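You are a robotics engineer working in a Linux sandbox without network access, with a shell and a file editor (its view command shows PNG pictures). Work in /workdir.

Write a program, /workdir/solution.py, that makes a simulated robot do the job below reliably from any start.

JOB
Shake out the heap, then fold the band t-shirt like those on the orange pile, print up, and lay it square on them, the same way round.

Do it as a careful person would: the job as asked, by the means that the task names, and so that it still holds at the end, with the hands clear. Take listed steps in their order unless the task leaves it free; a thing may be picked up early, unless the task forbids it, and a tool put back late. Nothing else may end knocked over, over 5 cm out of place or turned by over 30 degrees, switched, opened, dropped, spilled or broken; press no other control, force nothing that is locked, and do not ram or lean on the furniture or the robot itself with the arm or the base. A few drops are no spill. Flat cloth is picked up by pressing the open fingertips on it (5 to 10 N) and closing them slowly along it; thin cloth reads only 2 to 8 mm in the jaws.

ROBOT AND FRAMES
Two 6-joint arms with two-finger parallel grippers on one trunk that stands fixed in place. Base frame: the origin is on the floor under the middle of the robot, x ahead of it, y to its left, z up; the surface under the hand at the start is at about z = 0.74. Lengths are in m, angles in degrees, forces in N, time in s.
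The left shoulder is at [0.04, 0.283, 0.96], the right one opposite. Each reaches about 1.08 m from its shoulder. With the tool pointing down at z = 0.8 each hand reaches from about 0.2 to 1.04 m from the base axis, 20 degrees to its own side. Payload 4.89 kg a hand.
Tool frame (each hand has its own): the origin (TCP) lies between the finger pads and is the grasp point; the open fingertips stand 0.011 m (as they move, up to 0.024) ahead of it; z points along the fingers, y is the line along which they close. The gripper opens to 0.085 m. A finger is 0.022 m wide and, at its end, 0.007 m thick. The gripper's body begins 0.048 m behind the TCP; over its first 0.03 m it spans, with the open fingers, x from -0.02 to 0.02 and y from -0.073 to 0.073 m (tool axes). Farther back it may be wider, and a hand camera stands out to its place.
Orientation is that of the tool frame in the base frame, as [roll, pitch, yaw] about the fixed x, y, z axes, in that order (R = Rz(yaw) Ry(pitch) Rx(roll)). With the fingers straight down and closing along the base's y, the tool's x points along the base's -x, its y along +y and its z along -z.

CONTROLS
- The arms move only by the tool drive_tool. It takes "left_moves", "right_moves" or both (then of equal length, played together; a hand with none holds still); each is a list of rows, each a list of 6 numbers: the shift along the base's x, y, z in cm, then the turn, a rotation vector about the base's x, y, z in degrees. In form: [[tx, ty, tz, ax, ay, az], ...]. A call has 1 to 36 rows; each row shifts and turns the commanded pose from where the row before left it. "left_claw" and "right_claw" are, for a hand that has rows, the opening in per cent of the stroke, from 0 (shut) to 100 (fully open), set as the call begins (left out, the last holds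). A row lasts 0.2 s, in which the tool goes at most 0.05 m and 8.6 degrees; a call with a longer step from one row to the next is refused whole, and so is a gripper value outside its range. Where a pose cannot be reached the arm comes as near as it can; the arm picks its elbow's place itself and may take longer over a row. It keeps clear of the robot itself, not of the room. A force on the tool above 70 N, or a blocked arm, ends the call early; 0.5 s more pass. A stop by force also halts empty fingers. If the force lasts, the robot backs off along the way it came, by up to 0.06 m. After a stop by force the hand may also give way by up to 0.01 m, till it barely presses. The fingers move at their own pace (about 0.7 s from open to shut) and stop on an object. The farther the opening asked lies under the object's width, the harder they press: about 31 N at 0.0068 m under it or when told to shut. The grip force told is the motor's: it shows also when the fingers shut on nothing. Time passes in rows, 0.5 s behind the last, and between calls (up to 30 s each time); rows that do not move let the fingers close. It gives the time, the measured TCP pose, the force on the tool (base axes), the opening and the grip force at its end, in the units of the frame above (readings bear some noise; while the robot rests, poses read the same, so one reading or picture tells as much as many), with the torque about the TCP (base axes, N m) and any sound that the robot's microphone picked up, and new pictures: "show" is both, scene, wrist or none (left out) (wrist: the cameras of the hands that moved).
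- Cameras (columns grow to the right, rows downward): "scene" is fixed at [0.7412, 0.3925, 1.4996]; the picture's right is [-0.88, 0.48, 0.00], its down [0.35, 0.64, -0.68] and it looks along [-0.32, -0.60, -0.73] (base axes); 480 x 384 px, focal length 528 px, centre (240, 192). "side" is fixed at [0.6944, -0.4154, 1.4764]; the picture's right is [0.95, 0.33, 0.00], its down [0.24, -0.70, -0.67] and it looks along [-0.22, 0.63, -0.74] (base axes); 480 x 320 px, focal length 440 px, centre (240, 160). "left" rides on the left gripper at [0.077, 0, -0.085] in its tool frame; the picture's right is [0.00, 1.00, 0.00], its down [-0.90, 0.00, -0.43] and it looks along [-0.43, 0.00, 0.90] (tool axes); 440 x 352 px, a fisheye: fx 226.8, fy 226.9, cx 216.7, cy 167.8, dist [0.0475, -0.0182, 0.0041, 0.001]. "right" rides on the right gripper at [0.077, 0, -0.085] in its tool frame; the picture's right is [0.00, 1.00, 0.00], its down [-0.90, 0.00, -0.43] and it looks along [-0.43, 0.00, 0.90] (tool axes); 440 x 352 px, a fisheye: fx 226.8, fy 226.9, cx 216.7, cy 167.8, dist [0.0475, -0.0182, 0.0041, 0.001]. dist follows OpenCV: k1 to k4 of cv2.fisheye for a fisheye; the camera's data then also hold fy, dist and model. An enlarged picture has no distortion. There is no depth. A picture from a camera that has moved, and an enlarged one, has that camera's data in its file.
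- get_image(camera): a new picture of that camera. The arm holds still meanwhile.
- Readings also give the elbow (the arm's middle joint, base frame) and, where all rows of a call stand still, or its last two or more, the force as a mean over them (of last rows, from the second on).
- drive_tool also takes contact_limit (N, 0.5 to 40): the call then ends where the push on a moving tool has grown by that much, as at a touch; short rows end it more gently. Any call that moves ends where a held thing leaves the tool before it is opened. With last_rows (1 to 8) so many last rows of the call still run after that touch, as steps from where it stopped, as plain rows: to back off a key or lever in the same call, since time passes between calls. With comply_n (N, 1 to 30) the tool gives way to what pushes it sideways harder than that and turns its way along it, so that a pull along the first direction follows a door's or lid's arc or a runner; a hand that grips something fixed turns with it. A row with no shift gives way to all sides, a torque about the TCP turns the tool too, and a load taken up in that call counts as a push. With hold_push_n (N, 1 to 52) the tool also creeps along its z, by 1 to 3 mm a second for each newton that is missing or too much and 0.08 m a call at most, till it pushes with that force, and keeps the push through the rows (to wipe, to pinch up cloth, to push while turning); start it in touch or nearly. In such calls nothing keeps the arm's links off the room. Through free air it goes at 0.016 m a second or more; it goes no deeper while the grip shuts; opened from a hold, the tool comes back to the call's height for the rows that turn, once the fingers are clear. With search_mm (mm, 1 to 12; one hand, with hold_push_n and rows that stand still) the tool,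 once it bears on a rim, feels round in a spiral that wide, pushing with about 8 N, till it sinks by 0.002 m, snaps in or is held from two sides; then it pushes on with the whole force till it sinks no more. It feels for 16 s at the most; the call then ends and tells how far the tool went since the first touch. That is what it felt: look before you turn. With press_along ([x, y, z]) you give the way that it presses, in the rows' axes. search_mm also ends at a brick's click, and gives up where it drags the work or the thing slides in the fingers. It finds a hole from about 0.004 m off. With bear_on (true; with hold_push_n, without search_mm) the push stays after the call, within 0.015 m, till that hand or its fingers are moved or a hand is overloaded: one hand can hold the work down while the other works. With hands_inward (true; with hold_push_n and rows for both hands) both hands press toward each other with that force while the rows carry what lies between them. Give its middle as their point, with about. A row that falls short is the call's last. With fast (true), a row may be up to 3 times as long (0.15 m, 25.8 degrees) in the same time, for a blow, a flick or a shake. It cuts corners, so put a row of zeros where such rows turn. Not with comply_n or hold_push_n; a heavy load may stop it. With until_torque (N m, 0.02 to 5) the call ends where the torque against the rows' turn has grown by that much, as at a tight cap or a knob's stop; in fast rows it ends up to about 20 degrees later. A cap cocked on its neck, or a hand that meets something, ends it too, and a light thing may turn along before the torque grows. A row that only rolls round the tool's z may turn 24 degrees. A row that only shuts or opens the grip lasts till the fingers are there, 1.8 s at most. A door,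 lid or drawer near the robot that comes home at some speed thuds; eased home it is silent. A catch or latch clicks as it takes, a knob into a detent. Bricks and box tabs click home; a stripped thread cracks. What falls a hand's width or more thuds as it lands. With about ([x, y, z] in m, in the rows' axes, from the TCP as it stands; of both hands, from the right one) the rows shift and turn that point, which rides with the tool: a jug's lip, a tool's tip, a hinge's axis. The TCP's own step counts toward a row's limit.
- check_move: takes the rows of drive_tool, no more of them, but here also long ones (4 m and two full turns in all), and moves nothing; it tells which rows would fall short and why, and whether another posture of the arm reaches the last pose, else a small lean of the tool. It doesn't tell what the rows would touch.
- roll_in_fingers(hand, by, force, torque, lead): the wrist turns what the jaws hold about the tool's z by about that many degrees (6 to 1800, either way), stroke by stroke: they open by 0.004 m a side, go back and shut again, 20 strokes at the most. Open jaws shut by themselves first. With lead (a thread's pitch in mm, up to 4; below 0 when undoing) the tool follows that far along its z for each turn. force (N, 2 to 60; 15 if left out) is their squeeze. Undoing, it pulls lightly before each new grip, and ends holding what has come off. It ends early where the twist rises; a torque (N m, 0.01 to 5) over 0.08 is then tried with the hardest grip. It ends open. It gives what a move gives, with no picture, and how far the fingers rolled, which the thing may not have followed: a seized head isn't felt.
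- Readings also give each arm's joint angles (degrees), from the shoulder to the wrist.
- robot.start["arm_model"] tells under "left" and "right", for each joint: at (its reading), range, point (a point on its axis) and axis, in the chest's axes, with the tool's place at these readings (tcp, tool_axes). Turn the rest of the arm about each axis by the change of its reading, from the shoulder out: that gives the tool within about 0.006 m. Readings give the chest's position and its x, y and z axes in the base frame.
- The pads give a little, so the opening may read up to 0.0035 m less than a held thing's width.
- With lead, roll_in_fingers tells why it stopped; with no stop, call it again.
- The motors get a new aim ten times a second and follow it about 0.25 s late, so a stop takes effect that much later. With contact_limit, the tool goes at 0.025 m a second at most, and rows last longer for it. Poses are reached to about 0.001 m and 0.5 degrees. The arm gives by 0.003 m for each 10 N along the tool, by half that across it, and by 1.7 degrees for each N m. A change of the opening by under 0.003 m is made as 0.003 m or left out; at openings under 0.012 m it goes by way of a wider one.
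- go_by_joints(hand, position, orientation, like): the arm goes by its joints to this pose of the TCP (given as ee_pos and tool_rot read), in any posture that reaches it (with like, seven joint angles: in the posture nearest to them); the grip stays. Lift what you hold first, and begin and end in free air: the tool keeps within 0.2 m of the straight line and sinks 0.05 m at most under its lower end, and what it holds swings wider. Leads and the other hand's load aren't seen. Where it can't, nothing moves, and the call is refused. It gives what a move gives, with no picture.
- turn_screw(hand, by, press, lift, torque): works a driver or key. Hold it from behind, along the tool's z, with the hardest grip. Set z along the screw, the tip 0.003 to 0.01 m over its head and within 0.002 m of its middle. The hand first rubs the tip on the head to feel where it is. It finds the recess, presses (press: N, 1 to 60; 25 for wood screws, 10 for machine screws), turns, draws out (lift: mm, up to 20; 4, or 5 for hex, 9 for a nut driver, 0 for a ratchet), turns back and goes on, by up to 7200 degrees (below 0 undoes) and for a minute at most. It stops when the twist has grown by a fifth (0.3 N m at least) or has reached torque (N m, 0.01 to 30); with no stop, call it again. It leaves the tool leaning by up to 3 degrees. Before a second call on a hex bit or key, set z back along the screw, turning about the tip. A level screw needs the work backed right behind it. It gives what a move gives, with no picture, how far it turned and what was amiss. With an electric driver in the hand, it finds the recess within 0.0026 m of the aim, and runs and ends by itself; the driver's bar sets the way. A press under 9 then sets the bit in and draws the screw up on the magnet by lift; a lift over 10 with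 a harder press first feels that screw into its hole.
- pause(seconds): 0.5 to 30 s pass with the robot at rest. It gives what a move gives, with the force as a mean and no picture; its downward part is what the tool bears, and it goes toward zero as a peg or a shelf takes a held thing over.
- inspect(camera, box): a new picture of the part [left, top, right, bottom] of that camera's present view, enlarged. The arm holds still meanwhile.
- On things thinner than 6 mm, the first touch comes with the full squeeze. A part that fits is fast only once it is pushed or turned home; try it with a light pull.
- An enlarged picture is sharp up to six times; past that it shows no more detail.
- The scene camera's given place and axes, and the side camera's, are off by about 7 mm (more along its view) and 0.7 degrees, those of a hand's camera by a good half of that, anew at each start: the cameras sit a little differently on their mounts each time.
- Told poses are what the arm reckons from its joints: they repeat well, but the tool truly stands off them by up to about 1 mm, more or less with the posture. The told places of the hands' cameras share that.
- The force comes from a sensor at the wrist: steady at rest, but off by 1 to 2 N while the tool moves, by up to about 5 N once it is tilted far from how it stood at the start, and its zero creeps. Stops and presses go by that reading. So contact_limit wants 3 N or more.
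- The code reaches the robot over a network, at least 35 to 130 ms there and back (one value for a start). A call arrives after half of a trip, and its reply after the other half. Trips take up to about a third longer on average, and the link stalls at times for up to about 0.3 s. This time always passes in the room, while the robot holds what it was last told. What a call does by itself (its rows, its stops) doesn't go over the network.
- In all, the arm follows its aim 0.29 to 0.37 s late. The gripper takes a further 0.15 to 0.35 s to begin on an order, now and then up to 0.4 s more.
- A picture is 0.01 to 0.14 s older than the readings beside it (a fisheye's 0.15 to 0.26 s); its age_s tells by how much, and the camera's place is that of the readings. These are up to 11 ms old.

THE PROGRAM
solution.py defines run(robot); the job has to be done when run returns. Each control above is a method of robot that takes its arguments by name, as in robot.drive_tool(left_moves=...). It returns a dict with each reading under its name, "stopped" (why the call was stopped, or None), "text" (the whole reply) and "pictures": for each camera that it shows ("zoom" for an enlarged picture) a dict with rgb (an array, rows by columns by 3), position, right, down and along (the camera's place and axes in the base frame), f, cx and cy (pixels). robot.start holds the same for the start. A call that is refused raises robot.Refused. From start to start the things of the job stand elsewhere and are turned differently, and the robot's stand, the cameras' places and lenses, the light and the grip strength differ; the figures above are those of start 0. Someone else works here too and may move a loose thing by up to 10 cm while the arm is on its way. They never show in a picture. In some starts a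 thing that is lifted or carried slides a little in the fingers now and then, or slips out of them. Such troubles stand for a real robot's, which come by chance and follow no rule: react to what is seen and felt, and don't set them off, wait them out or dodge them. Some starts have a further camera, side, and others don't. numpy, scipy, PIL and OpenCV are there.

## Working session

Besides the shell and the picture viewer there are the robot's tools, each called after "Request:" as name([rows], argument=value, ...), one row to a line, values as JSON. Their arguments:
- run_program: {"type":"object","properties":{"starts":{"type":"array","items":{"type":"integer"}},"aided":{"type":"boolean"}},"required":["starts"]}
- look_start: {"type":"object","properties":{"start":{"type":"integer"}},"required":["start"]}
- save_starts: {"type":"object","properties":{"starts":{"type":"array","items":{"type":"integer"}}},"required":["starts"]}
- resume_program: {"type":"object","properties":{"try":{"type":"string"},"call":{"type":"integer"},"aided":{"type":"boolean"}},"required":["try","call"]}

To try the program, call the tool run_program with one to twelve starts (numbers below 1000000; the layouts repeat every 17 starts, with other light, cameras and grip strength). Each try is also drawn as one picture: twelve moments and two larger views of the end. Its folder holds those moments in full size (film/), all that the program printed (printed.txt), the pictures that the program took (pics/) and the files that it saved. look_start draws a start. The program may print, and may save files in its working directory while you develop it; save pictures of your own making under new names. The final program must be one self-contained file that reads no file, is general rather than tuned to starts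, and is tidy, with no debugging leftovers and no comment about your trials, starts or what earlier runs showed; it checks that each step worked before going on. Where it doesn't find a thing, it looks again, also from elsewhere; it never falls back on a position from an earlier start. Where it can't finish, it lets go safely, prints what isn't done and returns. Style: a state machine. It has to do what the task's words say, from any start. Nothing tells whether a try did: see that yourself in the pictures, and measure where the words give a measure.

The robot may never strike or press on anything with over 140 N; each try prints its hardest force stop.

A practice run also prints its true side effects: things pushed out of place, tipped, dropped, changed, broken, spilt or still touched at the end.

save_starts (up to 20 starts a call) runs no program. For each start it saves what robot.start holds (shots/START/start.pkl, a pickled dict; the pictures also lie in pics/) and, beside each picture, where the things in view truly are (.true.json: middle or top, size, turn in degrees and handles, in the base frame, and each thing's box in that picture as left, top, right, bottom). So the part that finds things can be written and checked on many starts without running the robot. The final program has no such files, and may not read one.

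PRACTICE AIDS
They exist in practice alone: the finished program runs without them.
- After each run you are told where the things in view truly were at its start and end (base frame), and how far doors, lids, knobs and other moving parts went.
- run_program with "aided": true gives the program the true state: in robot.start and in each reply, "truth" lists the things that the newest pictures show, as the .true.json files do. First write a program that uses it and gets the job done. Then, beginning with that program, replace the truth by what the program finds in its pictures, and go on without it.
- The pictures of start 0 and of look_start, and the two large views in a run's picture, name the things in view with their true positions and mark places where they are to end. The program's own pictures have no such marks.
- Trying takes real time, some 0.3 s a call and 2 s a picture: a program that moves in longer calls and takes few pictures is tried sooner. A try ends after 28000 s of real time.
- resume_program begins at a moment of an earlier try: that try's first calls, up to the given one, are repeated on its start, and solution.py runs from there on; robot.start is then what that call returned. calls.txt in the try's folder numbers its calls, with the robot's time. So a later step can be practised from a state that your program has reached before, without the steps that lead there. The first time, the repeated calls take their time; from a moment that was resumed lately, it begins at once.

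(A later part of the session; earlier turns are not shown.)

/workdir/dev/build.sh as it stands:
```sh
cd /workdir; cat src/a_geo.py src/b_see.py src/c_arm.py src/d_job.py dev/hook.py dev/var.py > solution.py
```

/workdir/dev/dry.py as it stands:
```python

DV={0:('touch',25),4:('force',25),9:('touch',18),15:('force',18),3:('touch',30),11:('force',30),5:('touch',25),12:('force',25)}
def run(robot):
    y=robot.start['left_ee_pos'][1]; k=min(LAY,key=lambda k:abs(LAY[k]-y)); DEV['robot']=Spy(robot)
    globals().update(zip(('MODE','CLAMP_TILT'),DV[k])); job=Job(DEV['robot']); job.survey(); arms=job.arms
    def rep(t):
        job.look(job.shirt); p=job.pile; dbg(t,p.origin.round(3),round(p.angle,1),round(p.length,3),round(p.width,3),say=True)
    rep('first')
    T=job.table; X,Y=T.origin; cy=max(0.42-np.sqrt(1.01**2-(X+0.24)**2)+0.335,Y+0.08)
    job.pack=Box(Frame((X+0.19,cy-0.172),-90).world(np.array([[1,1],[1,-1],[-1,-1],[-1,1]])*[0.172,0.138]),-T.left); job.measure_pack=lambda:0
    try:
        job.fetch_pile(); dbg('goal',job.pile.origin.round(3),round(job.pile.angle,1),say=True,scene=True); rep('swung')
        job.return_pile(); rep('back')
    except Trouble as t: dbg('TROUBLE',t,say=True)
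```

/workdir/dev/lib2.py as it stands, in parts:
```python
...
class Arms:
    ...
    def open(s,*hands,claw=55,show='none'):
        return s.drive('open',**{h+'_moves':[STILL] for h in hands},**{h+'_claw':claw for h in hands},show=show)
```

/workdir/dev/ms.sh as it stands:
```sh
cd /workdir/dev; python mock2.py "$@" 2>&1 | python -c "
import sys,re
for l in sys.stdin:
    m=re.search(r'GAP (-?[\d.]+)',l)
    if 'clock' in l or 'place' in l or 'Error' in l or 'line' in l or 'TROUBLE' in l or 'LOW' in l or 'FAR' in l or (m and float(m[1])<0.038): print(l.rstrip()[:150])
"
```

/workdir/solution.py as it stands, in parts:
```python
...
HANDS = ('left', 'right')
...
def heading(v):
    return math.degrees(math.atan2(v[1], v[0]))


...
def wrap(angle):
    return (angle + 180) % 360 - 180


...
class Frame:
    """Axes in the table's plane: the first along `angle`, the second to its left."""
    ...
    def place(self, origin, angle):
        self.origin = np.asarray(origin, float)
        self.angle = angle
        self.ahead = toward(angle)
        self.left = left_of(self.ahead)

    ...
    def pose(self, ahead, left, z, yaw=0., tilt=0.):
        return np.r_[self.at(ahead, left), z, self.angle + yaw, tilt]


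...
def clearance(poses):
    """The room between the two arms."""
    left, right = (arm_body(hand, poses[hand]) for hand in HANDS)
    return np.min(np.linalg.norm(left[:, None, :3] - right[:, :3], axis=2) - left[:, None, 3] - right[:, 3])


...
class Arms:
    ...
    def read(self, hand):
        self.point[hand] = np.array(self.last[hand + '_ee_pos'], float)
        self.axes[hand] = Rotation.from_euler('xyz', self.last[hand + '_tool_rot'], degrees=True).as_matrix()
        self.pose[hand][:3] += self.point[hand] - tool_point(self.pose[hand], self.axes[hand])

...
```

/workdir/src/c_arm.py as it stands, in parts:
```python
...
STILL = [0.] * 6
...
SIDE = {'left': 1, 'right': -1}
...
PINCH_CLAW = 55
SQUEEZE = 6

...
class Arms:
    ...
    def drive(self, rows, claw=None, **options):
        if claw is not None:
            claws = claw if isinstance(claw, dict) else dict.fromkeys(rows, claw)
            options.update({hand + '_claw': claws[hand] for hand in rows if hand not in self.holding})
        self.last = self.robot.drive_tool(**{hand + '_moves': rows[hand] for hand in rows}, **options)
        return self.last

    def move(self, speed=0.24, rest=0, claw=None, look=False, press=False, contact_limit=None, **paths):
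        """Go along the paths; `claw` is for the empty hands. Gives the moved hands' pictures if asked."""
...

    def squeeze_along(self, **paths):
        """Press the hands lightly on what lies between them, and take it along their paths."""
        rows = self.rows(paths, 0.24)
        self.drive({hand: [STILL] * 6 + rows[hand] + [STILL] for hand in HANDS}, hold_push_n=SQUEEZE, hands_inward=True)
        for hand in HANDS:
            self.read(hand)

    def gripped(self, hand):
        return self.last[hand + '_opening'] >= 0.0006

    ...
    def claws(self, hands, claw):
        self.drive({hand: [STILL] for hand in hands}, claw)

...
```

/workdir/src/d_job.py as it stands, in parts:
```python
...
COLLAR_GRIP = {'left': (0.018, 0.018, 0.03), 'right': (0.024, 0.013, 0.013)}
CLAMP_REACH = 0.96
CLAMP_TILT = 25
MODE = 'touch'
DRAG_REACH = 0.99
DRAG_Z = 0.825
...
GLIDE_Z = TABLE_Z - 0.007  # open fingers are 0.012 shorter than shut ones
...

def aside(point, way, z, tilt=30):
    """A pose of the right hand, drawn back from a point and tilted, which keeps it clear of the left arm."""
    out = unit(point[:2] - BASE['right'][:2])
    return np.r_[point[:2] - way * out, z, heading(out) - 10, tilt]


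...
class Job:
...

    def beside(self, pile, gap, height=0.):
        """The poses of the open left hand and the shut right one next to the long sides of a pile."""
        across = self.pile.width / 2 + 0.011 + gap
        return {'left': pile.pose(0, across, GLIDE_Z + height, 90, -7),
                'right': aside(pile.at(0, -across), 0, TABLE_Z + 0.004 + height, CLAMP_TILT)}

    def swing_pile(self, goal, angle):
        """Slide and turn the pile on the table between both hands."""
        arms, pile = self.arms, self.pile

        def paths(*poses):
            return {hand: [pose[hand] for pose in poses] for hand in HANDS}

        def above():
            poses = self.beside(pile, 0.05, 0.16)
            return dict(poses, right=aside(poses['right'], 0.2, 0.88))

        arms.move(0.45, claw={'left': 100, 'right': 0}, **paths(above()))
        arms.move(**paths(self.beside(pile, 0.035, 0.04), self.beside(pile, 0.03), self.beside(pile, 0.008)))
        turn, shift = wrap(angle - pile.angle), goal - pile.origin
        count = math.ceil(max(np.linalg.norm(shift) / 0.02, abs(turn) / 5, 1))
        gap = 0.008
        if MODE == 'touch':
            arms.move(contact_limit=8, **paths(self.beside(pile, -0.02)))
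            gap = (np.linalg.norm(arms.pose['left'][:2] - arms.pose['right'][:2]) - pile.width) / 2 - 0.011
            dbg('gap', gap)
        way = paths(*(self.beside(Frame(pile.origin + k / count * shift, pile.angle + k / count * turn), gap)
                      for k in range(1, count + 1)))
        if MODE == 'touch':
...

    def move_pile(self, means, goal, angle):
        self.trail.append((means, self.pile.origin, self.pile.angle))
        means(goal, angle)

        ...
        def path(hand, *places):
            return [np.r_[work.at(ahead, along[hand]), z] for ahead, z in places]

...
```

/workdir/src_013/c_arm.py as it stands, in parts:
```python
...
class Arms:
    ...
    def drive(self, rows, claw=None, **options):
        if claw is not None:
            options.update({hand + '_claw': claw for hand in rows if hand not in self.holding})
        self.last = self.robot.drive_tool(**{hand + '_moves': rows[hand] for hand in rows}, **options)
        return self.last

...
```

Request:
run_program(starts=[0,4,9,15,3,11,5,12], aided=true)

```text
start 0: the program ran to its end; ended at 37 s after 16 calls; force stops 0; side effects: none; picture: runs/014_start0/film.png
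truly, at the start (base frame, m): band t-shirt middle [0.707, -0.049, 0.784], its own corners (two of the hem, then the upper outer ends) [[0.708, 0.045, 0.744], [0.725, -0.061, 0.742], [0.587, 0.043, 0.752], [0.773, 0.013, 0.741]], the middle of its top edge [0.665, -0.156, 0.744], 12% lying open
truly, at the end (base frame, m): band t-shirt middle [0.707, -0.049, 0.784], its own corners (two of the hem, then the upper outer ends) [[0.708, 0.045, 0.744], [0.725, -0.061, 0.742], [0.587, 0.043, 0.752], [0.773, 0.013, 0.741]], the middle of its top edge [0.665, -0.156, 0.744], 12% lying open; folded band t-shirt middle [0.503, 0.576, 0.769], turned -113.0 degrees; folded band t-shirt middle [0.514, 0.575, 0.749], turned -114.0 degrees
first [0.474 0.59 ] -17.7 0.342 0.272
goal [0.629 0.282] -90.0
swung [0.549 0.454] -59.3 0.349 0.272
back [0.492 0.58 ] -21.8 0.341 0.273

start 4: the program ran to its end; ended at 37 s after 14 calls; force stops 0; side effects: tee pile was pushed out of place; picture: runs/014_start4/film.png
truly, at the start (base frame, m): band t-shirt middle [0.692, -0.106, 0.784], its own corners (two of the hem, then the upper outer ends) [[0.708, -0.013, 0.744], [0.708, -0.121, 0.742], [0.587, 0.003, 0.752], [0.767, -0.055, 0.741]], the middle of its top edge [0.634, -0.206, 0.744], 12% lying open
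truly, at the end (base frame, m): band t-shirt middle [0.692, -0.106, 0.784], its own corners (two of the hem, then the upper outer ends) [[0.708, -0.013, 0.744], [0.708, -0.121, 0.742], [0.587, 0.003, 0.752], [0.767, -0.055, 0.741]], the middle of its top edge [0.634, -0.206, 0.744], 12% lying open; folded band t-shirt middle [0.372, 0.495, 0.769], turned -69.0 degrees
first [0.446 0.537] 10.1 0.345 0.273
goal [0.629 0.25 ] -90.0
swung [0.629 0.25 ] -90.0 0.345 0.273
back [0.371 0.49 ] 22.7 0.345 0.274

start 9: the program ran to its end; ended at 38 s after 16 calls; force stops 0; side effects: none; picture: runs/014_start9/film.png
truly, at the start (base frame, m): band t-shirt middle [0.705, -0.084, 0.784], its own corners (two of the hem, then the upper outer ends) [[0.687, 0.008, 0.744], [0.725, -0.093, 0.742], [0.569, -0.017, 0.752], [0.758, -0.01, 0.741]], the middle of its top edge [0.684, -0.197, 0.744], 12% lying open
truly, at the end (base frame, m): band t-shirt middle [0.705, -0.084, 0.784], its own corners (two of the hem, then the upper outer ends) [[0.687, 0.008, 0.744], [0.725, -0.093, 0.742], [0.569, -0.017, 0.752], [0.758, -0.01, 0.741]], the middle of its top edge [0.684, -0.197, 0.744], 12% lying open; folded band t-shirt middle [0.497, 0.582, 0.769], turned -74.0 degrees; folded band t-shirt middle [0.509, 0.582, 0.749], turned -75.0 degrees
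first [0.461 0.57 ] 17.4 0.349 0.277
goal [0.65  0.291] -86.7
swung [0.64  0.314] -84.8 0.349 0.276
back [0.482 0.583] 16.4 0.347 0.276

start 15: the program ran to its end; ended at 55 s after 24 calls; force stops 0; side effects: tee pile was pushed out of place; picture: runs/014_start15/film.png
truly, at the start (base frame, m): band t-shirt middle [0.693, -0.076, 0.784], its own corners (two of the hem, then the upper outer ends) [[0.648, 0.007, 0.744], [0.715, -0.078, 0.742], [0.543, -0.054, 0.752], [0.721, 0.011, 0.741]], the middle of its top edge [0.709, -0.19, 0.744], 12% lying open
truly, at the end (base frame, m): band t-shirt middle [0.693, -0.076, 0.784], its own corners (two of the hem, then the upper outer ends) [[0.648, 0.007, 0.744], [0.715, -0.078, 0.742], [0.543, -0.054, 0.752], [0.721, 0.011, 0.741]], the middle of its top edge [0.709, -0.19, 0.744], 12% lying open; folded band t-shirt middle [0.378, 0.495, 0.769], turned -47.0 degrees
first [0.478 0.574] 17.8 0.352 0.279
goal [0.638 0.26 ] -90.0
swung [0.638 0.26 ] -90.0 0.352 0.279
back [0.381 0.491] 43.3 0.352 0.281

start 3: the program ran to its end; ended at 34 s after 16 calls; force stops 0; side effects: none; picture: runs/014_start3/film.png
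truly, at the start (base frame, m): band t-shirt middle [0.765, -0.018, 0.784], its own corners (two of the hem, then the upper outer ends) [[0.722, 0.067, 0.744], [0.787, -0.02, 0.742], [0.616, 0.009, 0.752], [0.795, 0.068, 0.741]], the middle of its top edge [0.777, -0.132, 0.744], 12% lying open; folded band t-shirt middle [0.548, 0.495, 0.769], turned -77.0 degrees
truly, at the end (base frame, m): band t-shirt middle [0.765, -0.018, 0.784], its own corners (two of the hem, then the upper outer ends) [[0.722, 0.067, 0.744], [0.787, -0.02, 0.742], [0.616, 0.009, 0.752], [0.795, 0.068, 0.741]], the middle of its top edge [0.777, -0.132, 0.744], 12% lying open; folded band t-shirt middle [0.567, 0.497, 0.769], turned -83.0 degrees; folded band t-shirt middle [0.587, 0.499, 0.749], turned -85.0 degrees
first [0.549 0.495] 12.1 0.356 0.282
goal [0.601 0.377] -67.0
swung [0.601 0.381] -62.7 0.355 0.281
back [0.569 0.494] 7.1 0.354 0.287

start 11: the program ran to its end; ended at 31 s after 14 calls; force stops 0; side effects: tee pile was pushed out of place; picture: runs/014_start11/film.png
truly, at the start (base frame, m): band t-shirt middle [0.778, 0.04, 0.784], its own corners (two of the hem, then the upper outer ends) [[0.752, 0.13, 0.744], [0.799, 0.033, 0.742], [0.636, 0.092, 0.752], [0.823, 0.119, 0.741]], the middle of its top edge [0.77, -0.075, 0.744], 12% lying open; folded band t-shirt middle [0.568, 0.542, 0.769], turned -103.0 degrees
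truly, at the end (base frame, m): band t-shirt middle [0.778, 0.04, 0.784], its own corners (two of the hem, then the upper outer ends) [[0.752, 0.13, 0.744], [0.799, 0.033, 0.742], [0.636, 0.092, 0.752], [0.823, 0.119, 0.741]], the middle of its top edge [0.77, -0.075, 0.744], 12% lying open; folded band t-shirt middle [0.596, 0.504, 0.769], turned -118.0 degrees; folded band t-shirt middle [0.598, 0.49, 0.749], turned -122.0 degrees
first [0.562 0.531] -13.2 0.351 0.278
goal [0.614 0.362] -70.3
swung [0.548 0.434] -46.8 0.353 0.276
back [0.583 0.485] -26.9 0.349 0.295

start 5: the program ran to its end; ended at 34 s after 16 calls; force stops 0; side effects: none; picture: runs/014_start5/film.png
truly, at the start (base frame, m): band t-shirt middle [0.719, -0.175, 0.784], its own corners (two of the hem, then the upper outer ends) [[0.701, -0.082, 0.744], [0.739, -0.183, 0.742], [0.583, -0.107, 0.752], [0.771, -0.1, 0.741]], the middle of its top edge [0.698, -0.288, 0.744], 12% lying open; folded band t-shirt middle [0.49, 0.363, 0.769], turned -98.0 degrees; folded band t-shirt middle [0.506, 0.363, 0.749], turned -101.0 degrees
truly, at the end (base frame, m): band t-shirt middle [0.719, -0.175, 0.784], its own corners (two of the hem, then the upper outer ends) [[0.701, -0.082, 0.744], [0.739, -0.183, 0.742], [0.583, -0.107, 0.752], [0.771, -0.1, 0.741]], the middle of its top edge [0.698, -0.288, 0.744], 12% lying open; folded band t-shirt middle [0.506, 0.363, 0.769], turned -102.0 degrees; folded band t-shirt middle [0.512, 0.358, 0.749], turned -101.0 degrees
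first [0.482 0.367] -8.9 0.35 0.277
goal [0.643 0.301] -83.4
swung [0.631 0.325] -76.3 0.35 0.277
back [0.496 0.364] -11.3 0.348 0.278

start 12: the program ran to its end; ended at 50 s after 22 calls; force stops 1, the hardest at 70 N; side effects: tee pile was pushed out of place; tee pile was pushed out of place; tee pile is still touched; picture: runs/014_start12/film.png
truly, at the start (base frame, m): band t-shirt middle [0.727, 0.117, 0.784], its own corners (two of the hem, then the upper outer ends) [[0.735, 0.211, 0.744], [0.744, 0.103, 0.742], [0.614, 0.219, 0.752], [0.798, 0.174, 0.741]], the middle of its top edge [0.676, 0.014, 0.744], 12% lying open; folded band t-shirt middle [0.457, 0.669, 0.769], turned -94.0 degrees; folded band t-shirt middle [0.473, 0.668, 0.749], turned -96.0 degrees
truly, at the end (base frame, m): band t-shirt middle [0.727, 0.117, 0.784], its own corners (two of the hem, then the upper outer ends) [[0.735, 0.211, 0.744], [0.744, 0.103, 0.742], [0.614, 0.219, 0.752], [0.798, 0.174, 0.741]], the middle of its top edge [0.676, 0.014, 0.744], 12% lying open; folded band t-shirt middle [0.501, 0.607, 0.749], turned -125.0 degrees; folded band t-shirt middle [0.496, 0.61, 0.74], turned -122.0 degrees
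first [0.452 0.672] -3.4 0.35 0.28
goal [0.52  0.429] -63.8
swung [0.463 0.5  ] -45.9 0.354 0.278
TROUBLE a move ended early
```

```bash
cd /workdir; for k in 0 9 4 12; do echo "== $k"; grep -E 'swing_pile|gap' runs/014_start$k/log.txt | sed 's/fetch_pile.move_pile.//; s/op [0-9.]* ff [0-9.]*//g' | cut -c1-330; done
```

```text
== 0
[4] swing_pile n7 clk 9.0 (+2.4) real 2 | l [0.5348, 0.7806, 0.9178] F[-0.4, -0.4, -0.3]  | r [0.3289, 0.209, 0.9063] F[0.1, -0.7, -1.1]  
[5] swing_pile n7 clk 12.0 (+3.0) real 4 | l [0.5216, 0.7401, 0.7582] F[-0.2, 0.8, -0.2]  | r [0.4216, 0.4348, 0.7699] F[-0.2, -0.9, -1.1]  
[6] swing_pile n1 clk 13.2 (+1.2) real 3 STOP stopped in row 1 (right hand): the force on the tool changed by as much as was asked; the commanded pose now lies on the | l [0.5209, 0.7368, 0.7586] F[-0.3, 0.9, -0.8]  J[-49.5, 32.3, 0.0, 109.9, 135.9, 87.6, 22.5] | r [0.4227, 0.4382, 0.7695] F[0.1, -2.5, -1.1]  J[59.1, 65.5, 0.0, 
   * gap 0.004326302081419386
[7] swing_pile n18 clk 17.6 (+4.4) real 8 | l [0.7829, 0.2816, 0.7572] F[-0.6, -0.8, 0.0]  | r [0.4707, 0.2745, 0.7713] F[-2.6, 0.5, 2.1]  
[8] swing_pile n7 clk 19.8 (+2.2) real 3 | l [0.8284, 0.2827, 0.917] F[-1.1, -0.3, -0.8]  | r [0.3308, 0.0961, 0.9062] F[-0.2, -0.7, -1.8]  
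[11] return_pile/swing_pile n7 clk 25.9 (+2.8) real 3 | l [0.7213, 0.5562, 0.9159] F[-1.0, -0.2, -0.5]  | r [0.2972, 0.1593, 0.9066] F[0.3, -1.0, -1.1]  
[12] return_pile/swing_pile n7 clk 28.1 (+2.2) real 3 | l [0.6845, 0.5348, 0.7557] F[-0.5, 0.0, 0.7]  | r [0.4103, 0.3671, 0.7706] F[-0.2, -0.9, -1.1]  
[13] return_pile/swing_pile n1 clk 29.3 (+1.2) real 2 STOP stopped in row 1 (left hand): the force on the tool changed by as much as was asked; the commanded pose now lies on the  | l [0.681, 0.5329, 0.757] F[-0.6, 0.1, 0.0]  J[-23.1, 39.5, 0.0, 95.8, 128.3, 88.7, 7.3] | r [0.4143, 0.3701, 0.7716] F[-1.4, -0.8, 1.5]  J[57.0, 56.
   * gap 0.003521215345833755
[14] return_pile/swing_pile n9 clk 31.8 (+2.5) real 5 | l [0.5207, 0.7368, 0.7569] F[0.9, 2.0, -1.3]  | r [0.4231, 0.4372, 0.7742] F[-1.8, -10.2, 10.9]  
[15] return_pile/swing_pile n7 clk 34.0 (+2.2) real 3 | l [0.5344, 0.7803, 0.9171] F[-0.8, 0.1, 0.0]  | r [0.3284, 0.2106, 0.8984] F[0.2, -0.6, -1.7]  
== 9
[4] swing_pile n7 clk 7.8 (+3.2) real 3 | l [0.4014, 0.7626, 0.918] F[0.5, -0.1, 0.6]  | r [0.4124, 0.1967, 0.9055] F[1.7, 1.2, -1.1]  
[5] swing_pile n7 clk 10.8 (+3.0) real 4 | l [0.4133, 0.7234, 0.758] F[-0.2, -0.4, 0.3]  | r [0.5032, 0.4139, 0.7699] F[1.0, 0.5, -0.9]  
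[6] swing_pile n1 clk 12.2 (+1.4) real 3 STOP stopped in row 1 (left hand): the force on the tool changed by as much as was asked; the commanded pose now lies on the  | l [0.4155, 0.7168, 0.7578] F[-0.7, 0.7, 0.2]  J[-59.4, 23.3, 0.0, 128.3, 147.2, 85.0, 47.6] | r [0.502, 0.42, 0.7702] F[1.3, -1.8, -0.7]  J[54.4, 70.8, 0.0, 38.4
   * gap 0.001671826818671434
[7] swing_pile n21 clk 17.1 (+4.9) real 12 | l [0.8046, 0.2983, 0.7573] F[2.9, 0.1, -0.6]  | r [0.4926, 0.277, 0.7688] F[-2.3, 1.0, -1.3]  
[8] swing_pile n7 clk 19.3 (+2.2) real 4 | l [0.8514, 0.3021, 0.9169] F[0.4, -0.2, -0.5]  | r [0.3459, 0.0961, 0.9048] F[1.3, 0.9, -0.8]  
[11] return_pile/swing_pile n7 clk 24.7 (+3.1) real 3 | l [0.8395, 0.3313, 0.9178] F[0.5, -0.1, -0.1]  | r [0.3394, 0.1104, 0.9048] F[1.4, 0.7, -1.0]  
[12] return_pile/swing_pile n7 clk 27.6 (+2.9) real 5 | l [0.7982, 0.328, 0.7559] F[0.4, -0.7, 0.2]  | r [0.478, 0.2941, 0.7692] F[0.9, 0.7, -1.0]  
[13] return_pile/swing_pile n1 clk 28.9 (+1.3) real 2 STOP stopped in row 1 (left hand): the force on the tool changed by as much as was asked; the commanded pose now lies on the  | l [0.793, 0.3277, 0.7572] F[0.5, 0.2, -0.9]  J[-3.3, 51.2, 0.0, 72.4, 116.3, 89.8, 1.8] | r [0.4838, 0.2953, 0.7685] F[-1.1, 0.5, -0.4]  J[50.0, 53.
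   * gap 0.0024566871145263007
[14] return_pile/swing_pile n21 clk 33.9 (+5.0) real 11 | l [0.4145, 0.7172, 0.757] F[0.2, 0.2, -0.4]  | r [0.5021, 0.4197, 0.7701] F[1.5, -0.1, -1.0]  
[15] return_pile/swing_pile n7 clk 36.0 (+2.1) real 3 | l [0.4001, 0.7624, 0.9164] F[0.3, -0.3, -0.1]  | r [0.414, 0.1981, 0.9057] F[1.9, 1.1, -1.6]  
== 4
[4] swing_pile n7 clk 8.2 (+3.2) real 3 | l [0.4115, 0.7341, 0.9178] F[-0.2, -0.1, -0.5]  | r [0.3766, 0.158, 0.9052] F[-0.9, -0.2, 1.4]  
[5] swing_pile n7 clk 11.1 (+2.9) real 5 | l [0.4183, 0.6925, 0.7579] F[0.0, -0.1, -0.4]  | r [0.4674, 0.3758, 0.7701] F[-0.3, 0.1, 1.2]  
[6] swing_pile/squeeze_along n28 clk 17.4 (+6.3) real 10 | l [0.7835, 0.251, 0.7577] F[-0.3, -0.1, 0.4]  | r [0.4708, 0.2394, 0.7704] F[-2.4, -0.9, 4.0]  
[7] swing_pile n7 clk 19.5 (+2.1) real 3 | l [0.8302, 0.25, 0.9174] F[-0.1, 0.0, -0.5]  | r [0.3278, 0.0671, 0.9049] F[0.3, 0.2, 0.4]  
[10] return_pile/swing_pile n7 clk 24.3 (+2.4) real 3 | l [0.8299, 0.2501, 0.9162] F[-0.2, 0.0, 0.2]  | r [0.327, 0.0666, 0.905] F[0.1, -0.3, 1.5]  
[11] return_pile/swing_pile n7 clk 26.4 (+2.1) real 3 | l [0.788, 0.2504, 0.7571] F[-0.4, 0.3, 0.1]  | r [0.4664, 0.2434, 0.7686] F[-0.6, 0.1, 0.7]  
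[12] return_pile/swing_pile/squeeze_along n28 clk 32.7 (+6.3) real 13 | l [0.3937, 0.701, 0.7577] F[0.0, -0.4, -0.2]  | r [0.4913, 0.369, 0.768] F[0.3, 0.2, 1.4]  
[13] return_pile/swing_pile n7 clk 34.8 (+2.1) real 4 | l [0.4114, 0.7348, 0.9174] F[-0.3, -0.1, -0.8]  | r [0.3777, 0.1586, 0.9054] F[0.1, 0.8, 1.2]  
== 12
[9] swing_pile n10 clk 18.4 (+2.8) real 3 | l [0.461, 0.8156, 0.9171] F[0.5, -0.4, 0.3]  | r [0.3477, 0.2188, 0.9056] F[-0.1, 1.0, -0.1]  
[10] swing_pile n7 clk 20.6 (+2.2) real 3 | l [0.4582, 0.7727, 0.7574] F[0.6, -0.1, 0.2]  | r [0.4347, 0.4442, 0.7693] F[-0.9, -0.1, 0.0]  
[11] swing_pile/squeeze_along n20 clk 25.4 (+4.8) real 9 | l [0.6687, 0.5013, 0.7571] F[0.1, -0.1, 0.1]  | r [0.3695, 0.3489, 0.7696] F[-0.4, 0.7, -0.1]  
[12] swing_pile n7 clk 27.6 (+2.2) real 3 | l [0.7029, 0.5189, 0.9174] F[0.3, -0.6, 0.0]  | r [0.2649, 0.1423, 0.9057] F[-1.0, 0.6, -0.4]  
[15] return_pile/swing_pile n7 clk 33.4 (+2.3) real 3 | l [0.6081, 0.6414, 0.9177] F[0.3, -0.7, -0.1]  | r [0.2496, 0.1607, 0.9059] F[-1.1, 0.6, -0.8]  
[16] return_pile/swing_pile n7 clk 35.6 (+2.2) real 3 | l [0.5783, 0.6122, 0.7578] F[0.6, -0.3, 0.0]  | r [0.3434, 0.3815, 0.7701] F[-0.3, -0.1, -0.2]  
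[17] return_pile/swing_pile/squeeze_along n16 clk 39.6 (+4.0) real 7 | l [0.4579, 0.789, 0.7577] F[0.5, -0.5, 0.1]  | r [0.4322, 0.4295, 0.774] F[-4.5, -2.0, 6.1]  
[18] return_pile/swing_pile n7 clk 42.0 (+2.4) real 4 | l [0.4617, 0.8143, 0.9171] F[0.6, -0.1, 0.0]  | r [0.3487, 0.2201, 0.9016] F[-0.7, 0.8, -1.0]  
```

View /workdir/runs/014_start0/film.png

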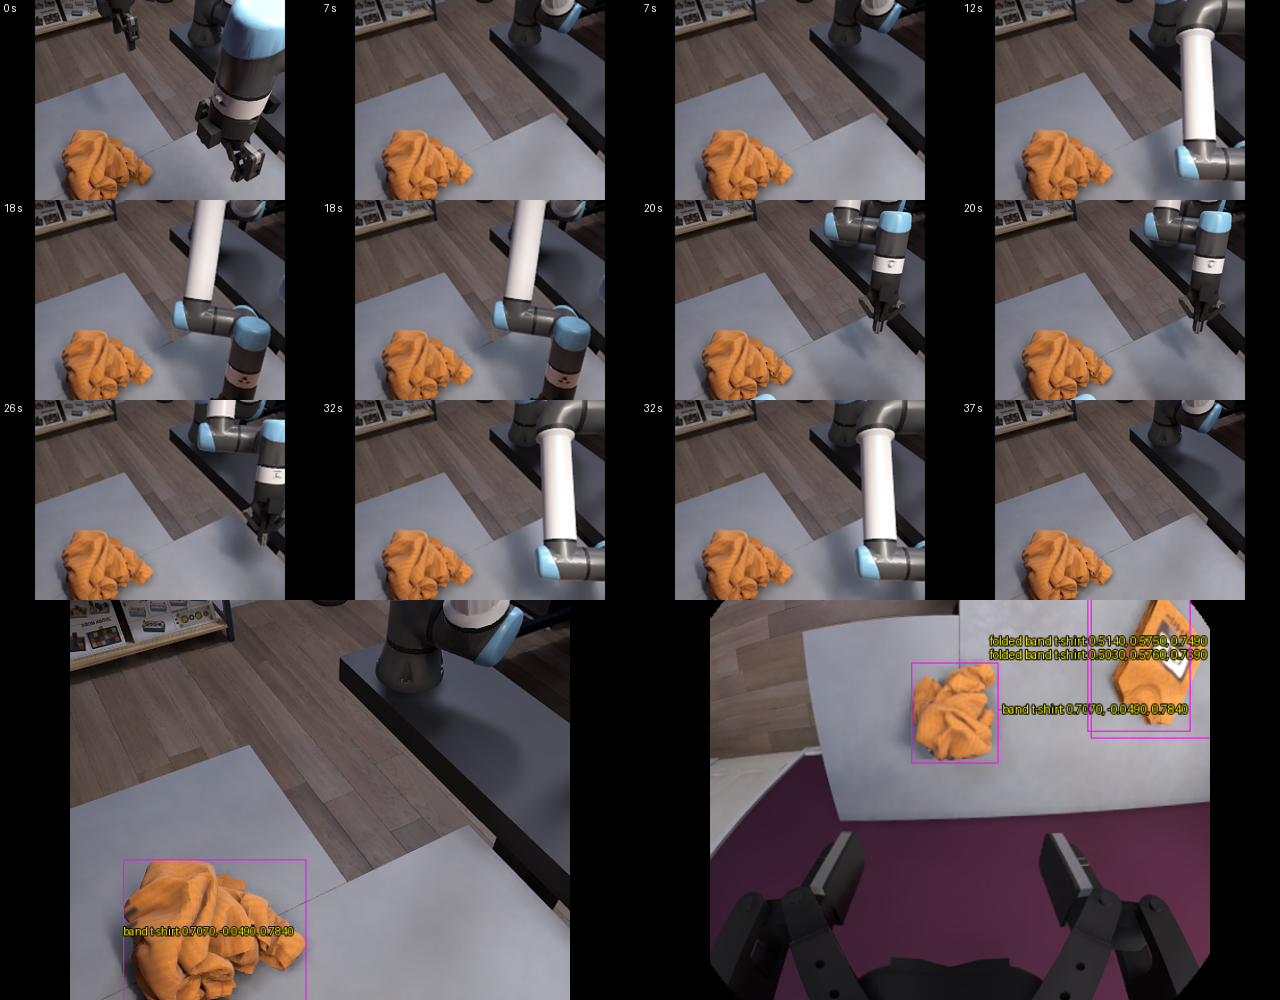

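```bash
cd /workdir/dev; cat > g5.py <<'EOF'
import numpy as np, itertools
g={}; exec(open('/workdir/solution.py').read(),g); globals().update({k:v for k,v in g.items() if not k.startswith('__') and k!='LAY'})
PL=[(0.627,0.259,-90),(0.617,0.369,-70),(0.631,0.317,-80),(0.579,0.337,-80),(0.564,0.388,-70),(0.555,0.448,-50),(0.48,0.3,-45),(0.48,0.3,-90),(0.48,0.3,0)]
for al,lt,ry,rt,rz in [(0,-7,0,7,.733),(0,0,0,0,.733),(0,-4,0,4,.733),(0.08,-4,0,4,.733),(-0.08,-4,0,4,.733),(0,-4,0,-4,.733),(0,-4,45,12,.744),(0,-4,90,15,.744),(0,-4,90,25,.744),(0,-4,70,20,.744)]:
    o=[]
    for x,y,a in PL:
        F=Frame((x,y),a); o.append(clearance({'left':F.pose(al,0.15,0.733,90,lt),'right':F.pose(al,-0.15,rz,90+ry,rt)}))
    print((al,lt,ry,rt),np.round(o,3))
EOF
python g5.py
```

```text
(0, -7, 0, 7) [0.068 0.076 0.072 0.063 0.06  0.082 0.122 0.03  0.146]
(0, 0, 0, 0) [0.057 0.061 0.058 0.058 0.059 0.068 0.097 0.057 0.111]
(0, -4, 0, 4) [0.08  0.091 0.089 0.08  0.075 0.092 0.125 0.045 0.131]
(0.08, -4, 0, 4) [0.09  0.103 0.097 0.093 0.099 0.114 0.131 0.06  0.131]
(-0.08, -4, 0, 4) [0.055 0.072 0.072 0.058 0.043 0.04  0.055 0.022 0.131]
(0, -4, 0, -4) [0.056 0.06  0.058 0.057 0.058 0.067 0.094 0.056 0.109]
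(0, -4, 45, 12) [0.075 0.094 0.084 0.07  0.073 0.11  0.148 0.025 0.157]
(0, -4, 90, 15) [0.091 0.1   0.095 0.093 0.096 0.111 0.144 0.074 0.144]
(0, -4, 90, 25) [0.111 0.122 0.116 0.113 0.118 0.135 0.148 0.106 0.148]
(0, -4, 70, 20) [0.111 0.131 0.126 0.109 0.117 0.139 0.158 0.059 0.158]
```

```bash
cd /workdir; python - <<'EOF'
s=open('src/d_job.py').read()
a=s.index("    def beside(self"); b=s.index("    def move_pile")
s=s[:a]+'''    def beside(self, pile, gap, height=0.):
        """The poses of the open hands next to the long sides of a pile."""
        across = self.pile.width / 2 + 0.011 + gap
        return {hand: pile.pose(0, across * SIDE[hand], GLIDE_Z + height, 90, -CLAMP_TILT * SIDE[hand]) for hand in HANDS}

    def swing_pile(self, goal, angle):
        """Slide and turn the pile on the table between both hands."""
        arms, pile = self.arms, self.pile

        def paths(*poses):
            return {hand: [pose[hand] for pose in poses] for hand in HANDS}

        def above():
            poses = self.beside(pile, 0.05, 0.16)
            return dict(poses, right=aside(poses['right'], 0.2, 0.88))

        def near():
            poses = self.beside(pile, 0.04, 0.035)
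            return dict(poses, right=poses['right'] + (0, 0, 0, 0, 8))

        arms.move(0.45, claw=100, **paths(above()))
        arms.move(**paths(near(), self.beside(pile, 0.03), self.beside(pile, 0.006)))
        turn = wrap(angle - pile.angle)
        arms.squeeze_and_carry(pile.origin, goal - pile.origin, turn)
        pile.place(goal, pile.angle + turn)
        arms.move(**paths(self.beside(pile, 0.025, 0.002), near(), above()))

'''+s[b:]
s=s.replace("def aside(point, way, z, tilt=30):","def aside(point, way, z):").replace("heading(out) - 10, tilt]","heading(out) - 10, 30]")
s=s.replace("CLAMP_REACH = 0.96\nCLAMP_TILT = 25\nMODE = 'touch'\n","CLAMP_REACH = 0.88\nCLAMP_TILT = 4\n")
open('src/d_job.py','w').write(s)
s=open('src/c_arm.py').read()
a=s.index("    def squeeze_along"); b=s.index("    def gripped")
s=s[:a]+'''    def squeeze_and_carry(self, middle, shift, turn):
        """Press both hands on what lies between them, and shift it and turn it about its middle."""
        count = math.ceil(max(np.linalg.norm(shift) / 0.02, abs(turn) / 5, 1))
        rows = [STILL] * 6 + [np.r_[100 * shift / count, 0, 0, 0, turn / count].tolist()] * count + [STILL]
        self.drive({hand: rows for hand in HANDS}, hold_push_n=SQUEEZE, hands_inward=True,
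                   about=np.r_[middle - self.point['right'][:2], 0].tolist())
        for hand in HANDS:
            self.pose[hand][3] += turn
            self.read(hand)

'''+s[b:]
s=s.replace('''            claws = claw if isinstance(claw, dict) else dict.fromkeys(rows, claw)
            options.update({hand + '_claw': claws[hand] for hand in rows if hand not in self.holding})
''','''            options.update({hand + '_claw': claw for hand in rows if hand not in self.holding})
''')
open('src/c_arm.py','w').write(s)
EOF
sed -i "s/^DV=.*/DV={0:(8,4),4:(16,4),9:(8,1),15:(16,1),3:(12,4),11:(24,4),5:(12,1),12:(16,4)}/; s/('MODE','CLAMP_TILT')/('SQUEEZE','CLAMP_TILT')/" dev/dry.py
sh dev/build.sh; sh dev/ms.sh 0 3 5 10 12 13 15;  cat dev/dry.py >> solution.py
```

```text
0 clock 137.9 cpu 1.5
    * pile [0.471 0.592] -18.1 0.358 0.279 shift [ 0.   -0.08] 0.08 place [0.627 0.259] -90.0
    [53] fetch_pile/move_pile/swing_pi ... ff 0 GAP -0.013 (0, 4)
    [68] tidy/return_pile/swing_pile n ... ff 0 GAP -0.009 (0, 4)
3 clock 139.7 cpu 1.5
    [39] fold_length n24 clk 71.8 (+5. ... ff 20 GAP 0.037 (0, 4)
    * pile [0.539 0.502] 11.8 0.356 0.282 shift [-0.01 -0.06] 0.072 place [0.617 0.369] -70.3
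    [53] fetch_pile/move_pile/swing_pi ... ff 0 GAP 0.014 (0, 4)
    [68] tidy/return_pile/swing_pile n ... ff 0 GAP 0.020 (0, 4)
5 clock 119.5 cpu 1.4
    * pile [0.479 0.366] -9.4 0.356 0.281 shift [0. 0.] 0.0 place [0.631 0.317] -80.2
    [48] fetch_pile/move_pile/swing_pi ... ff 0 GAP 0.001 (0, 4)
    [63] tidy/return_pile/swing_pile n ... ff 0 GAP 0.003 (0, 4)
10 clock 143.6 cpu 1.5
    * pile [0.515 0.648] 16.1 0.358 0.28 shift [-0.05 -0.22] 0.266 place [0.608 0.349] -76.9
    [53] fetch_pile/move_pile/swing_pi ... ff 0 GAP -0.005 (0, 4)
    [68] tidy/return_pile/swing_pile n ... ff 0 GAP 0.001 (0, 4)
12 clock 137.9 cpu 1.5
    * pile [0.449 0.672] -3.2 0.357 0.282 shift [ 0.   -0.16] 0.16 place [0.564 0.388] -70.3
    [53] fetch_pile/move_pile/swing_pi ... ff 0 GAP -0.009 (0, 4)
    [68] tidy/return_pile/swing_pile n ... ff 0 GAP 0.001 (0, 4)
13 clock 140.8 cpu 1.5
    * pile [0.461 0.724] 0.0 0.351 0.273 shift [ 0.   -0.22] 0.22 place [0.579 0.348] -80.2
    [53] fetch_pile/move_pile/swing_pi ... ff 0 GAP -0.017 (0, 4)
    [68] tidy/return_pile/swing_pile n ... ff 0 GAP -0.015 (0, 4)
15 clock 144.2 cpu 1.5
    * pile [0.473 0.573] 17.9 0.354 0.281 shift [ 0.   -0.14] 0.14 place [0.637 0.273] -90.0
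    [53] fetch_pile/move_pile/swing_pi ... ff 0 GAP -0.021 (0, 4)
    [68] tidy/return_pile/swing_pile n ... ff 0 GAP -0.015 (0, 4)
```

Request:
run_program(starts=[0,4,9,15,3,11,5,12], aided=true)

```text
start 0: the program ran to its end; ended at 55 s after 24 calls; force stops 0; side effects: none; picture: runs/015_start0/film.png
truly, at the start (base frame, m): band t-shirt middle [0.707, -0.049, 0.784], its own corners (two of the hem, then the upper outer ends) [[0.708, 0.045, 0.744], [0.725, -0.061, 0.742], [0.587, 0.043, 0.752], [0.773, 0.013, 0.741]], the middle of its top edge [0.665, -0.156, 0.744], 12% lying open
truly, at the end (base frame, m): band t-shirt middle [0.707, -0.049, 0.784], its own corners (two of the hem, then the upper outer ends) [[0.708, 0.045, 0.744], [0.725, -0.061, 0.742], [0.587, 0.043, 0.752], [0.773, 0.013, 0.741]], the middle of its top edge [0.665, -0.156, 0.744], 12% lying open; folded band t-shirt middle [0.489, 0.589, 0.769], turned -106.0 degrees; folded band t-shirt middle [0.497, 0.591, 0.749], turned -107.0 degrees
first [0.474 0.59 ] -17.7 0.342 0.272
goal [0.629 0.282] -90.0
swung [0.621 0.302] -82.9 0.345 0.271
back [0.479 0.594] -16.4 0.341 0.272

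start 4: the program ran to its end; ended at 59 s after 24 calls; force stops 0; side effects: none; picture: runs/015_start4/film.png
truly, at the start (base frame, m): band t-shirt middle [0.692, -0.106, 0.784], its own corners (two of the hem, then the upper outer ends) [[0.708, -0.013, 0.744], [0.708, -0.121, 0.742], [0.587, 0.003, 0.752], [0.767, -0.055, 0.741]], the middle of its top edge [0.634, -0.206, 0.744], 12% lying open
truly, at the end (base frame, m): band t-shirt middle [0.692, -0.106, 0.784], its own corners (two of the hem, then the upper outer ends) [[0.708, -0.013, 0.744], [0.708, -0.121, 0.742], [0.587, 0.003, 0.752], [0.767, -0.055, 0.741]], the middle of its top edge [0.634, -0.206, 0.744], 12% lying open; folded band t-shirt middle [0.474, 0.548, 0.769], turned -85.0 degrees; folded band t-shirt middle [0.486, 0.555, 0.749], turned -86.0 degrees
first [0.446 0.537] 10.1 0.345 0.274
goal [0.628 0.249] -90.0
swung [0.624 0.257] -90.0 0.342 0.27
back [0.466 0.545] 6.2 0.342 0.274

start 9: the program ran to its end; ended at 61 s after 24 calls; force stops 0; side effects: none; picture: runs/015_start9/film.png
truly, at the start (base frame, m): band t-shirt middle [0.705, -0.084, 0.784], its own corners (two of the hem, then the upper outer ends) [[0.687, 0.008, 0.744], [0.725, -0.093, 0.742], [0.569, -0.017, 0.752], [0.758, -0.01, 0.741]], the middle of its top edge [0.684, -0.197, 0.744], 12% lying open
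truly, at the end (base frame, m): band t-shirt middle [0.705, -0.084, 0.784], its own corners (two of the hem, then the upper outer ends) [[0.687, 0.008, 0.744], [0.725, -0.093, 0.742], [0.569, -0.017, 0.752], [0.758, -0.01, 0.741]], the middle of its top edge [0.684, -0.197, 0.744], 12% lying open; folded band t-shirt middle [0.475, 0.575, 0.769], turned -72.0 degrees; folded band t-shirt middle [0.483, 0.574, 0.749], turned -72.0 degrees
first [0.462 0.57 ] 17.2 0.349 0.277
goal [0.65  0.291] -86.7
swung [0.641 0.292] -87.9 0.352 0.275
back [0.46  0.578] 18.4 0.347 0.276

start 15: the program ran to its end; ended at 60 s after 24 calls; force stops 0; side effects: none; picture: runs/015_start15/film.png
truly, at the start (base frame, m): band t-shirt middle [0.693, -0.076, 0.784], its own corners (two of the hem, then the upper outer ends) [[0.648, 0.007, 0.744], [0.715, -0.078, 0.742], [0.543, -0.054, 0.752], [0.721, 0.011, 0.741]], the middle of its top edge [0.709, -0.19, 0.744], 12% lying open
truly, at the end (base frame, m): band t-shirt middle [0.693, -0.076, 0.784], its own corners (two of the hem, then the upper outer ends) [[0.648, 0.007, 0.744], [0.715, -0.078, 0.742], [0.543, -0.054, 0.752], [0.721, 0.011, 0.741]], the middle of its top edge [0.709, -0.19, 0.744], 12% lying open; folded band t-shirt middle [0.49, 0.578, 0.769], turned -71.0 degrees; folded band t-shirt middle [0.498, 0.576, 0.749], turned -72.0 degrees
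first [0.478 0.574] 17.8 0.352 0.279
goal [0.636 0.258] -90.0
swung [0.639 0.256] -93.7 0.351 0.278
back [0.487 0.574] 20.0 0.349 0.28

start 3: the program ran to its end; ended at 56 s after 24 calls; force stops 0; side effects: none; picture: runs/015_start3/film.png
truly, at the start (base frame, m): band t-shirt middle [0.765, -0.018, 0.784], its own corners (two of the hem, then the upper outer ends) [[0.722, 0.067, 0.744], [0.787, -0.02, 0.742], [0.616, 0.009, 0.752], [0.795, 0.068, 0.741]], the middle of its top edge [0.777, -0.132, 0.744], 12% lying open; folded band t-shirt middle [0.548, 0.495, 0.769], turned -77.0 degrees
truly, at the end (base frame, m): band t-shirt middle [0.765, -0.018, 0.784], its own corners (two of the hem, then the upper outer ends) [[0.722, 0.067, 0.744], [0.787, -0.02, 0.742], [0.616, 0.009, 0.752], [0.795, 0.068, 0.741]], the middle of its top edge [0.777, -0.132, 0.744], 12% lying open; folded band t-shirt middle [0.557, 0.496, 0.769], turned -76.0 degrees; folded band t-shirt middle [0.568, 0.498, 0.749], turned -77.0 degrees
first [0.549 0.495] 12.1 0.355 0.282
goal [0.6   0.377] -67.0
swung [0.604 0.378] -70.8 0.355 0.282
back [0.558 0.492] 14.6 0.353 0.282

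start 11: the program ran to its end; ended at 51 s after 24 calls; force stops 0; side effects: none; picture: runs/015_start11/film.png
truly, at the start (base frame, m): band t-shirt middle [0.778, 0.04, 0.784], its own corners (two of the hem, then the upper outer ends) [[0.752, 0.13, 0.744], [0.799, 0.033, 0.742], [0.636, 0.092, 0.752], [0.823, 0.119, 0.741]], the middle of its top edge [0.77, -0.075, 0.744], 12% lying open; folded band t-shirt middle [0.568, 0.542, 0.769], turned -103.0 degrees
truly, at the end (base frame, m): band t-shirt middle [0.778, 0.04, 0.784], its own corners (two of the hem, then the upper outer ends) [[0.752, 0.13, 0.744], [0.799, 0.033, 0.742], [0.636, 0.092, 0.752], [0.823, 0.119, 0.741]], the middle of its top edge [0.77, -0.075, 0.744], 12% lying open; folded band t-shirt middle [0.556, 0.533, 0.769], turned -100.0 degrees; folded band t-shirt middle [0.569, 0.528, 0.749], turned -103.0 degrees
first [0.561 0.531] -13.2 0.35 0.278
goal [0.62 0.37] -70.3
swung [0.61  0.351] -70.8 0.354 0.277
back [0.547 0.519] -9.5 0.349 0.282

start 5: the program ran to its end; ended at 35 s after 14 calls; force stops 0; side effects: none; picture: runs/015_start5/film.png
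truly, at the start (base frame, m): band t-shirt middle [0.719, -0.175, 0.784], its own corners (two of the hem, then the upper outer ends) [[0.701, -0.082, 0.744], [0.739, -0.183, 0.742], [0.583, -0.107, 0.752], [0.771, -0.1, 0.741]], the middle of its top edge [0.698, -0.288, 0.744], 12% lying open; folded band t-shirt middle [0.49, 0.363, 0.769], turned -98.0 degrees; folded band t-shirt middle [0.506, 0.363, 0.749], turned -101.0 degrees
truly, at the end (base frame, m): band t-shirt middle [0.719, -0.175, 0.784], its own corners (two of the hem, then the upper outer ends) [[0.701, -0.082, 0.744], [0.739, -0.183, 0.742], [0.583, -0.107, 0.752], [0.771, -0.1, 0.741]], the middle of its top edge [0.698, -0.288, 0.744], 12% lying open; folded band t-shirt middle [0.492, 0.366, 0.769], turned -98.0 degrees; folded band t-shirt middle [0.507, 0.357, 0.749], turned -99.0 degrees
first [0.482 0.367] -8.9 0.35 0.278
goal [0.649 0.307] -83.4
swung [0.64  0.324] -77.5 0.35 0.279
back [0.483 0.367] -7.4 0.349 0.278

start 12: the program ran to its end; ended at 55 s after 24 calls; force stops 0; side effects: none; picture: runs/015_start12/film.png
truly, at the start (base frame, m): band t-shirt middle [0.727, 0.117, 0.784], its own corners (two of the hem, then the upper outer ends) [[0.735, 0.211, 0.744], [0.744, 0.103, 0.742], [0.614, 0.219, 0.752], [0.798, 0.174, 0.741]], the middle of its top edge [0.676, 0.014, 0.744], 12% lying open; folded band t-shirt middle [0.457, 0.669, 0.769], turned -94.0 degrees; folded band t-shirt middle [0.473, 0.668, 0.749], turned -96.0 degrees
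truly, at the end (base frame, m): band t-shirt middle [0.727, 0.117, 0.784], its own corners (two of the hem, then the upper outer ends) [[0.735, 0.211, 0.744], [0.744, 0.103, 0.742], [0.614, 0.219, 0.752], [0.798, 0.174, 0.741]], the middle of its top edge [0.676, 0.014, 0.744], 12% lying open; folded band t-shirt middle [0.461, 0.672, 0.769], turned -92.0 degrees; folded band t-shirt middle [0.476, 0.668, 0.749], turned -93.0 degrees
first [0.452 0.672] -3.4 0.349 0.28
goal [0.52  0.426] -63.8
swung [0.522 0.419] -66.0 0.352 0.28
back [0.457 0.671] 0.0 0.348 0.276
```

```bash
cd /workdir; python - <<'EOF'
s=open('src/d_job.py').read()
a=s.index("        def paths(*poses):"); b=s.index("    def move_pile")
s=s[:a]+'''        def approach():
            """The right hand goes in first and keeps low, as it passes under the left arm."""
            high, near, low = (self.beside(pile, *place) for place in ((0.04, 0.16), (0.035, 0.02), (0.025, 0)))
            return {'left': [high['left'], high['left'], high['left'], low['left']],
                    'right': [aside(near['right'], 0.2, 0.88), aside(near['right'], 0.07, 0.81), near['right'], low['right']]}

        arms.move(0.45, claw=100, **{hand: path[:1] for hand, path in approach().items()})
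        arms.move(**{hand: path[1:] + [self.beside(pile, 0.006)[hand]] for hand, path in approach().items()})
        turn = wrap(angle - pile.angle)
        arms.squeeze_and_carry(pile.origin, goal - pile.origin, turn)
        pile.place(goal, pile.angle + turn)
        arms.move(**{hand: path[::-1] for hand, path in approach().items()})

'''+s[b:]
s=s.replace("-CLAMP_TILT * SIDE[hand]","-3 * SIDE[hand]").replace("CLAMP_TILT = 4\n","")
open('src/d_job.py','w').write(s)
EOF
sed -i 's/^SQUEEZE = 6/SQUEEZE = 15/' src/c_arm.py; sh dev/build.sh; sh dev/ms.sh 0 5 12 13 15 | grep -v place; ls runs/013_start7/pics | head -60 | tr '\n' ' '; cat dev/o2.py
```

```text
0 clock 142.8 cpu 1.6
    [53] fetch_pile/move_pile/swing_pi ... ff 0 GAP 0.037 (0, 4)
5 clock 126.2 cpu 1.5
12 clock 144.3 cpu 1.6
    [53] fetch_pile/move_pile/swing_pi ... ff 0 GAP 0.028 (0, 4)
13 clock 147.2 cpu 1.6
    [53] fetch_pile/move_pile/swing_pi ... ff 0 GAP 0.029 (0, 4)
    [68] tidy/return_pile/swing_pile n ... ff 0 GAP 0.031 (0, 4)
15 clock 149.7 cpu 1.5
    [53] fetch_pile/move_pile/swing_pi ... ff 0 GAP 0.030 (0, 4)
    [68] tidy/return_pile/swing_pile n ... ff 0 GAP 0.036 (0, 4)
000_left.json 000_left.png 000_right.json 000_right.png 000_scene.json 000_scene.png 000_side.json 000_side.png 001_left.json 001_left.png 001_right.json 001_right.png 002_left.json 002_left.png 002_right.json 002_right.png 005_left.json 005_left.png 010_left.json 010_left.png 010_right.json 010_right.png 012_right.json 012_right.png 021_left.json 021_left.png 022_left.json 022_left.png 034_left.json 034_left.png 034_right.json 034_right.png 035_zoom.json 035_zoom.png 036_left.json 036_left.png 036_right.json 036_right.png 043_left.json 043_left.png 043_right.json 043_right.png 044_zoom.json 044_zoom.png 047_left.json 047_left.png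 047_right.json 047_right.png 057_left.json 057_left.png 057_right.json 057_right.png 059_zoom.json 059_zoom.png 061_left.json 061_left.png 067_left.json 067_left.png 067_right.json 067_right.png import sys,cv2,numpy as np,json,glob
from geo import *
from mont import tile
from lib1 import LAY
# o2.py out ncols run zoomidx u v half res starts...   (table frame centre)
out=sys.argv[1]; n=int(sys.argv[2]); run=sys.argv[3]; idx=[int(i) for i in sys.argv[4].split(',')]; u,v,half,res=map(float,sys.argv[5:9]); ims=[]
for i in idx:
  for k in map(int,sys.argv[9:]):
    fs=sorted(glob.glob(f'runs/{run}_start{k}/pics/*_zoom.png'))
    try: f=fs[i]
    except IndexError: continue
    c=load(f); _,X,Y=LAY[k%17]; c['position']=c['position']-[X,Y,0]
    im=ortho(c,u,v,half,res)
    cv2.putText(im,f.replace('runs/','').replace('/pics','').replace('_start','s').replace('.png',''),(30,24),0,0.45,(0,255,255),1); ims.append(im)
cv2.imwrite(out,tile(ims,n,ims[0].shape[1],ims[0].shape[0]))
```

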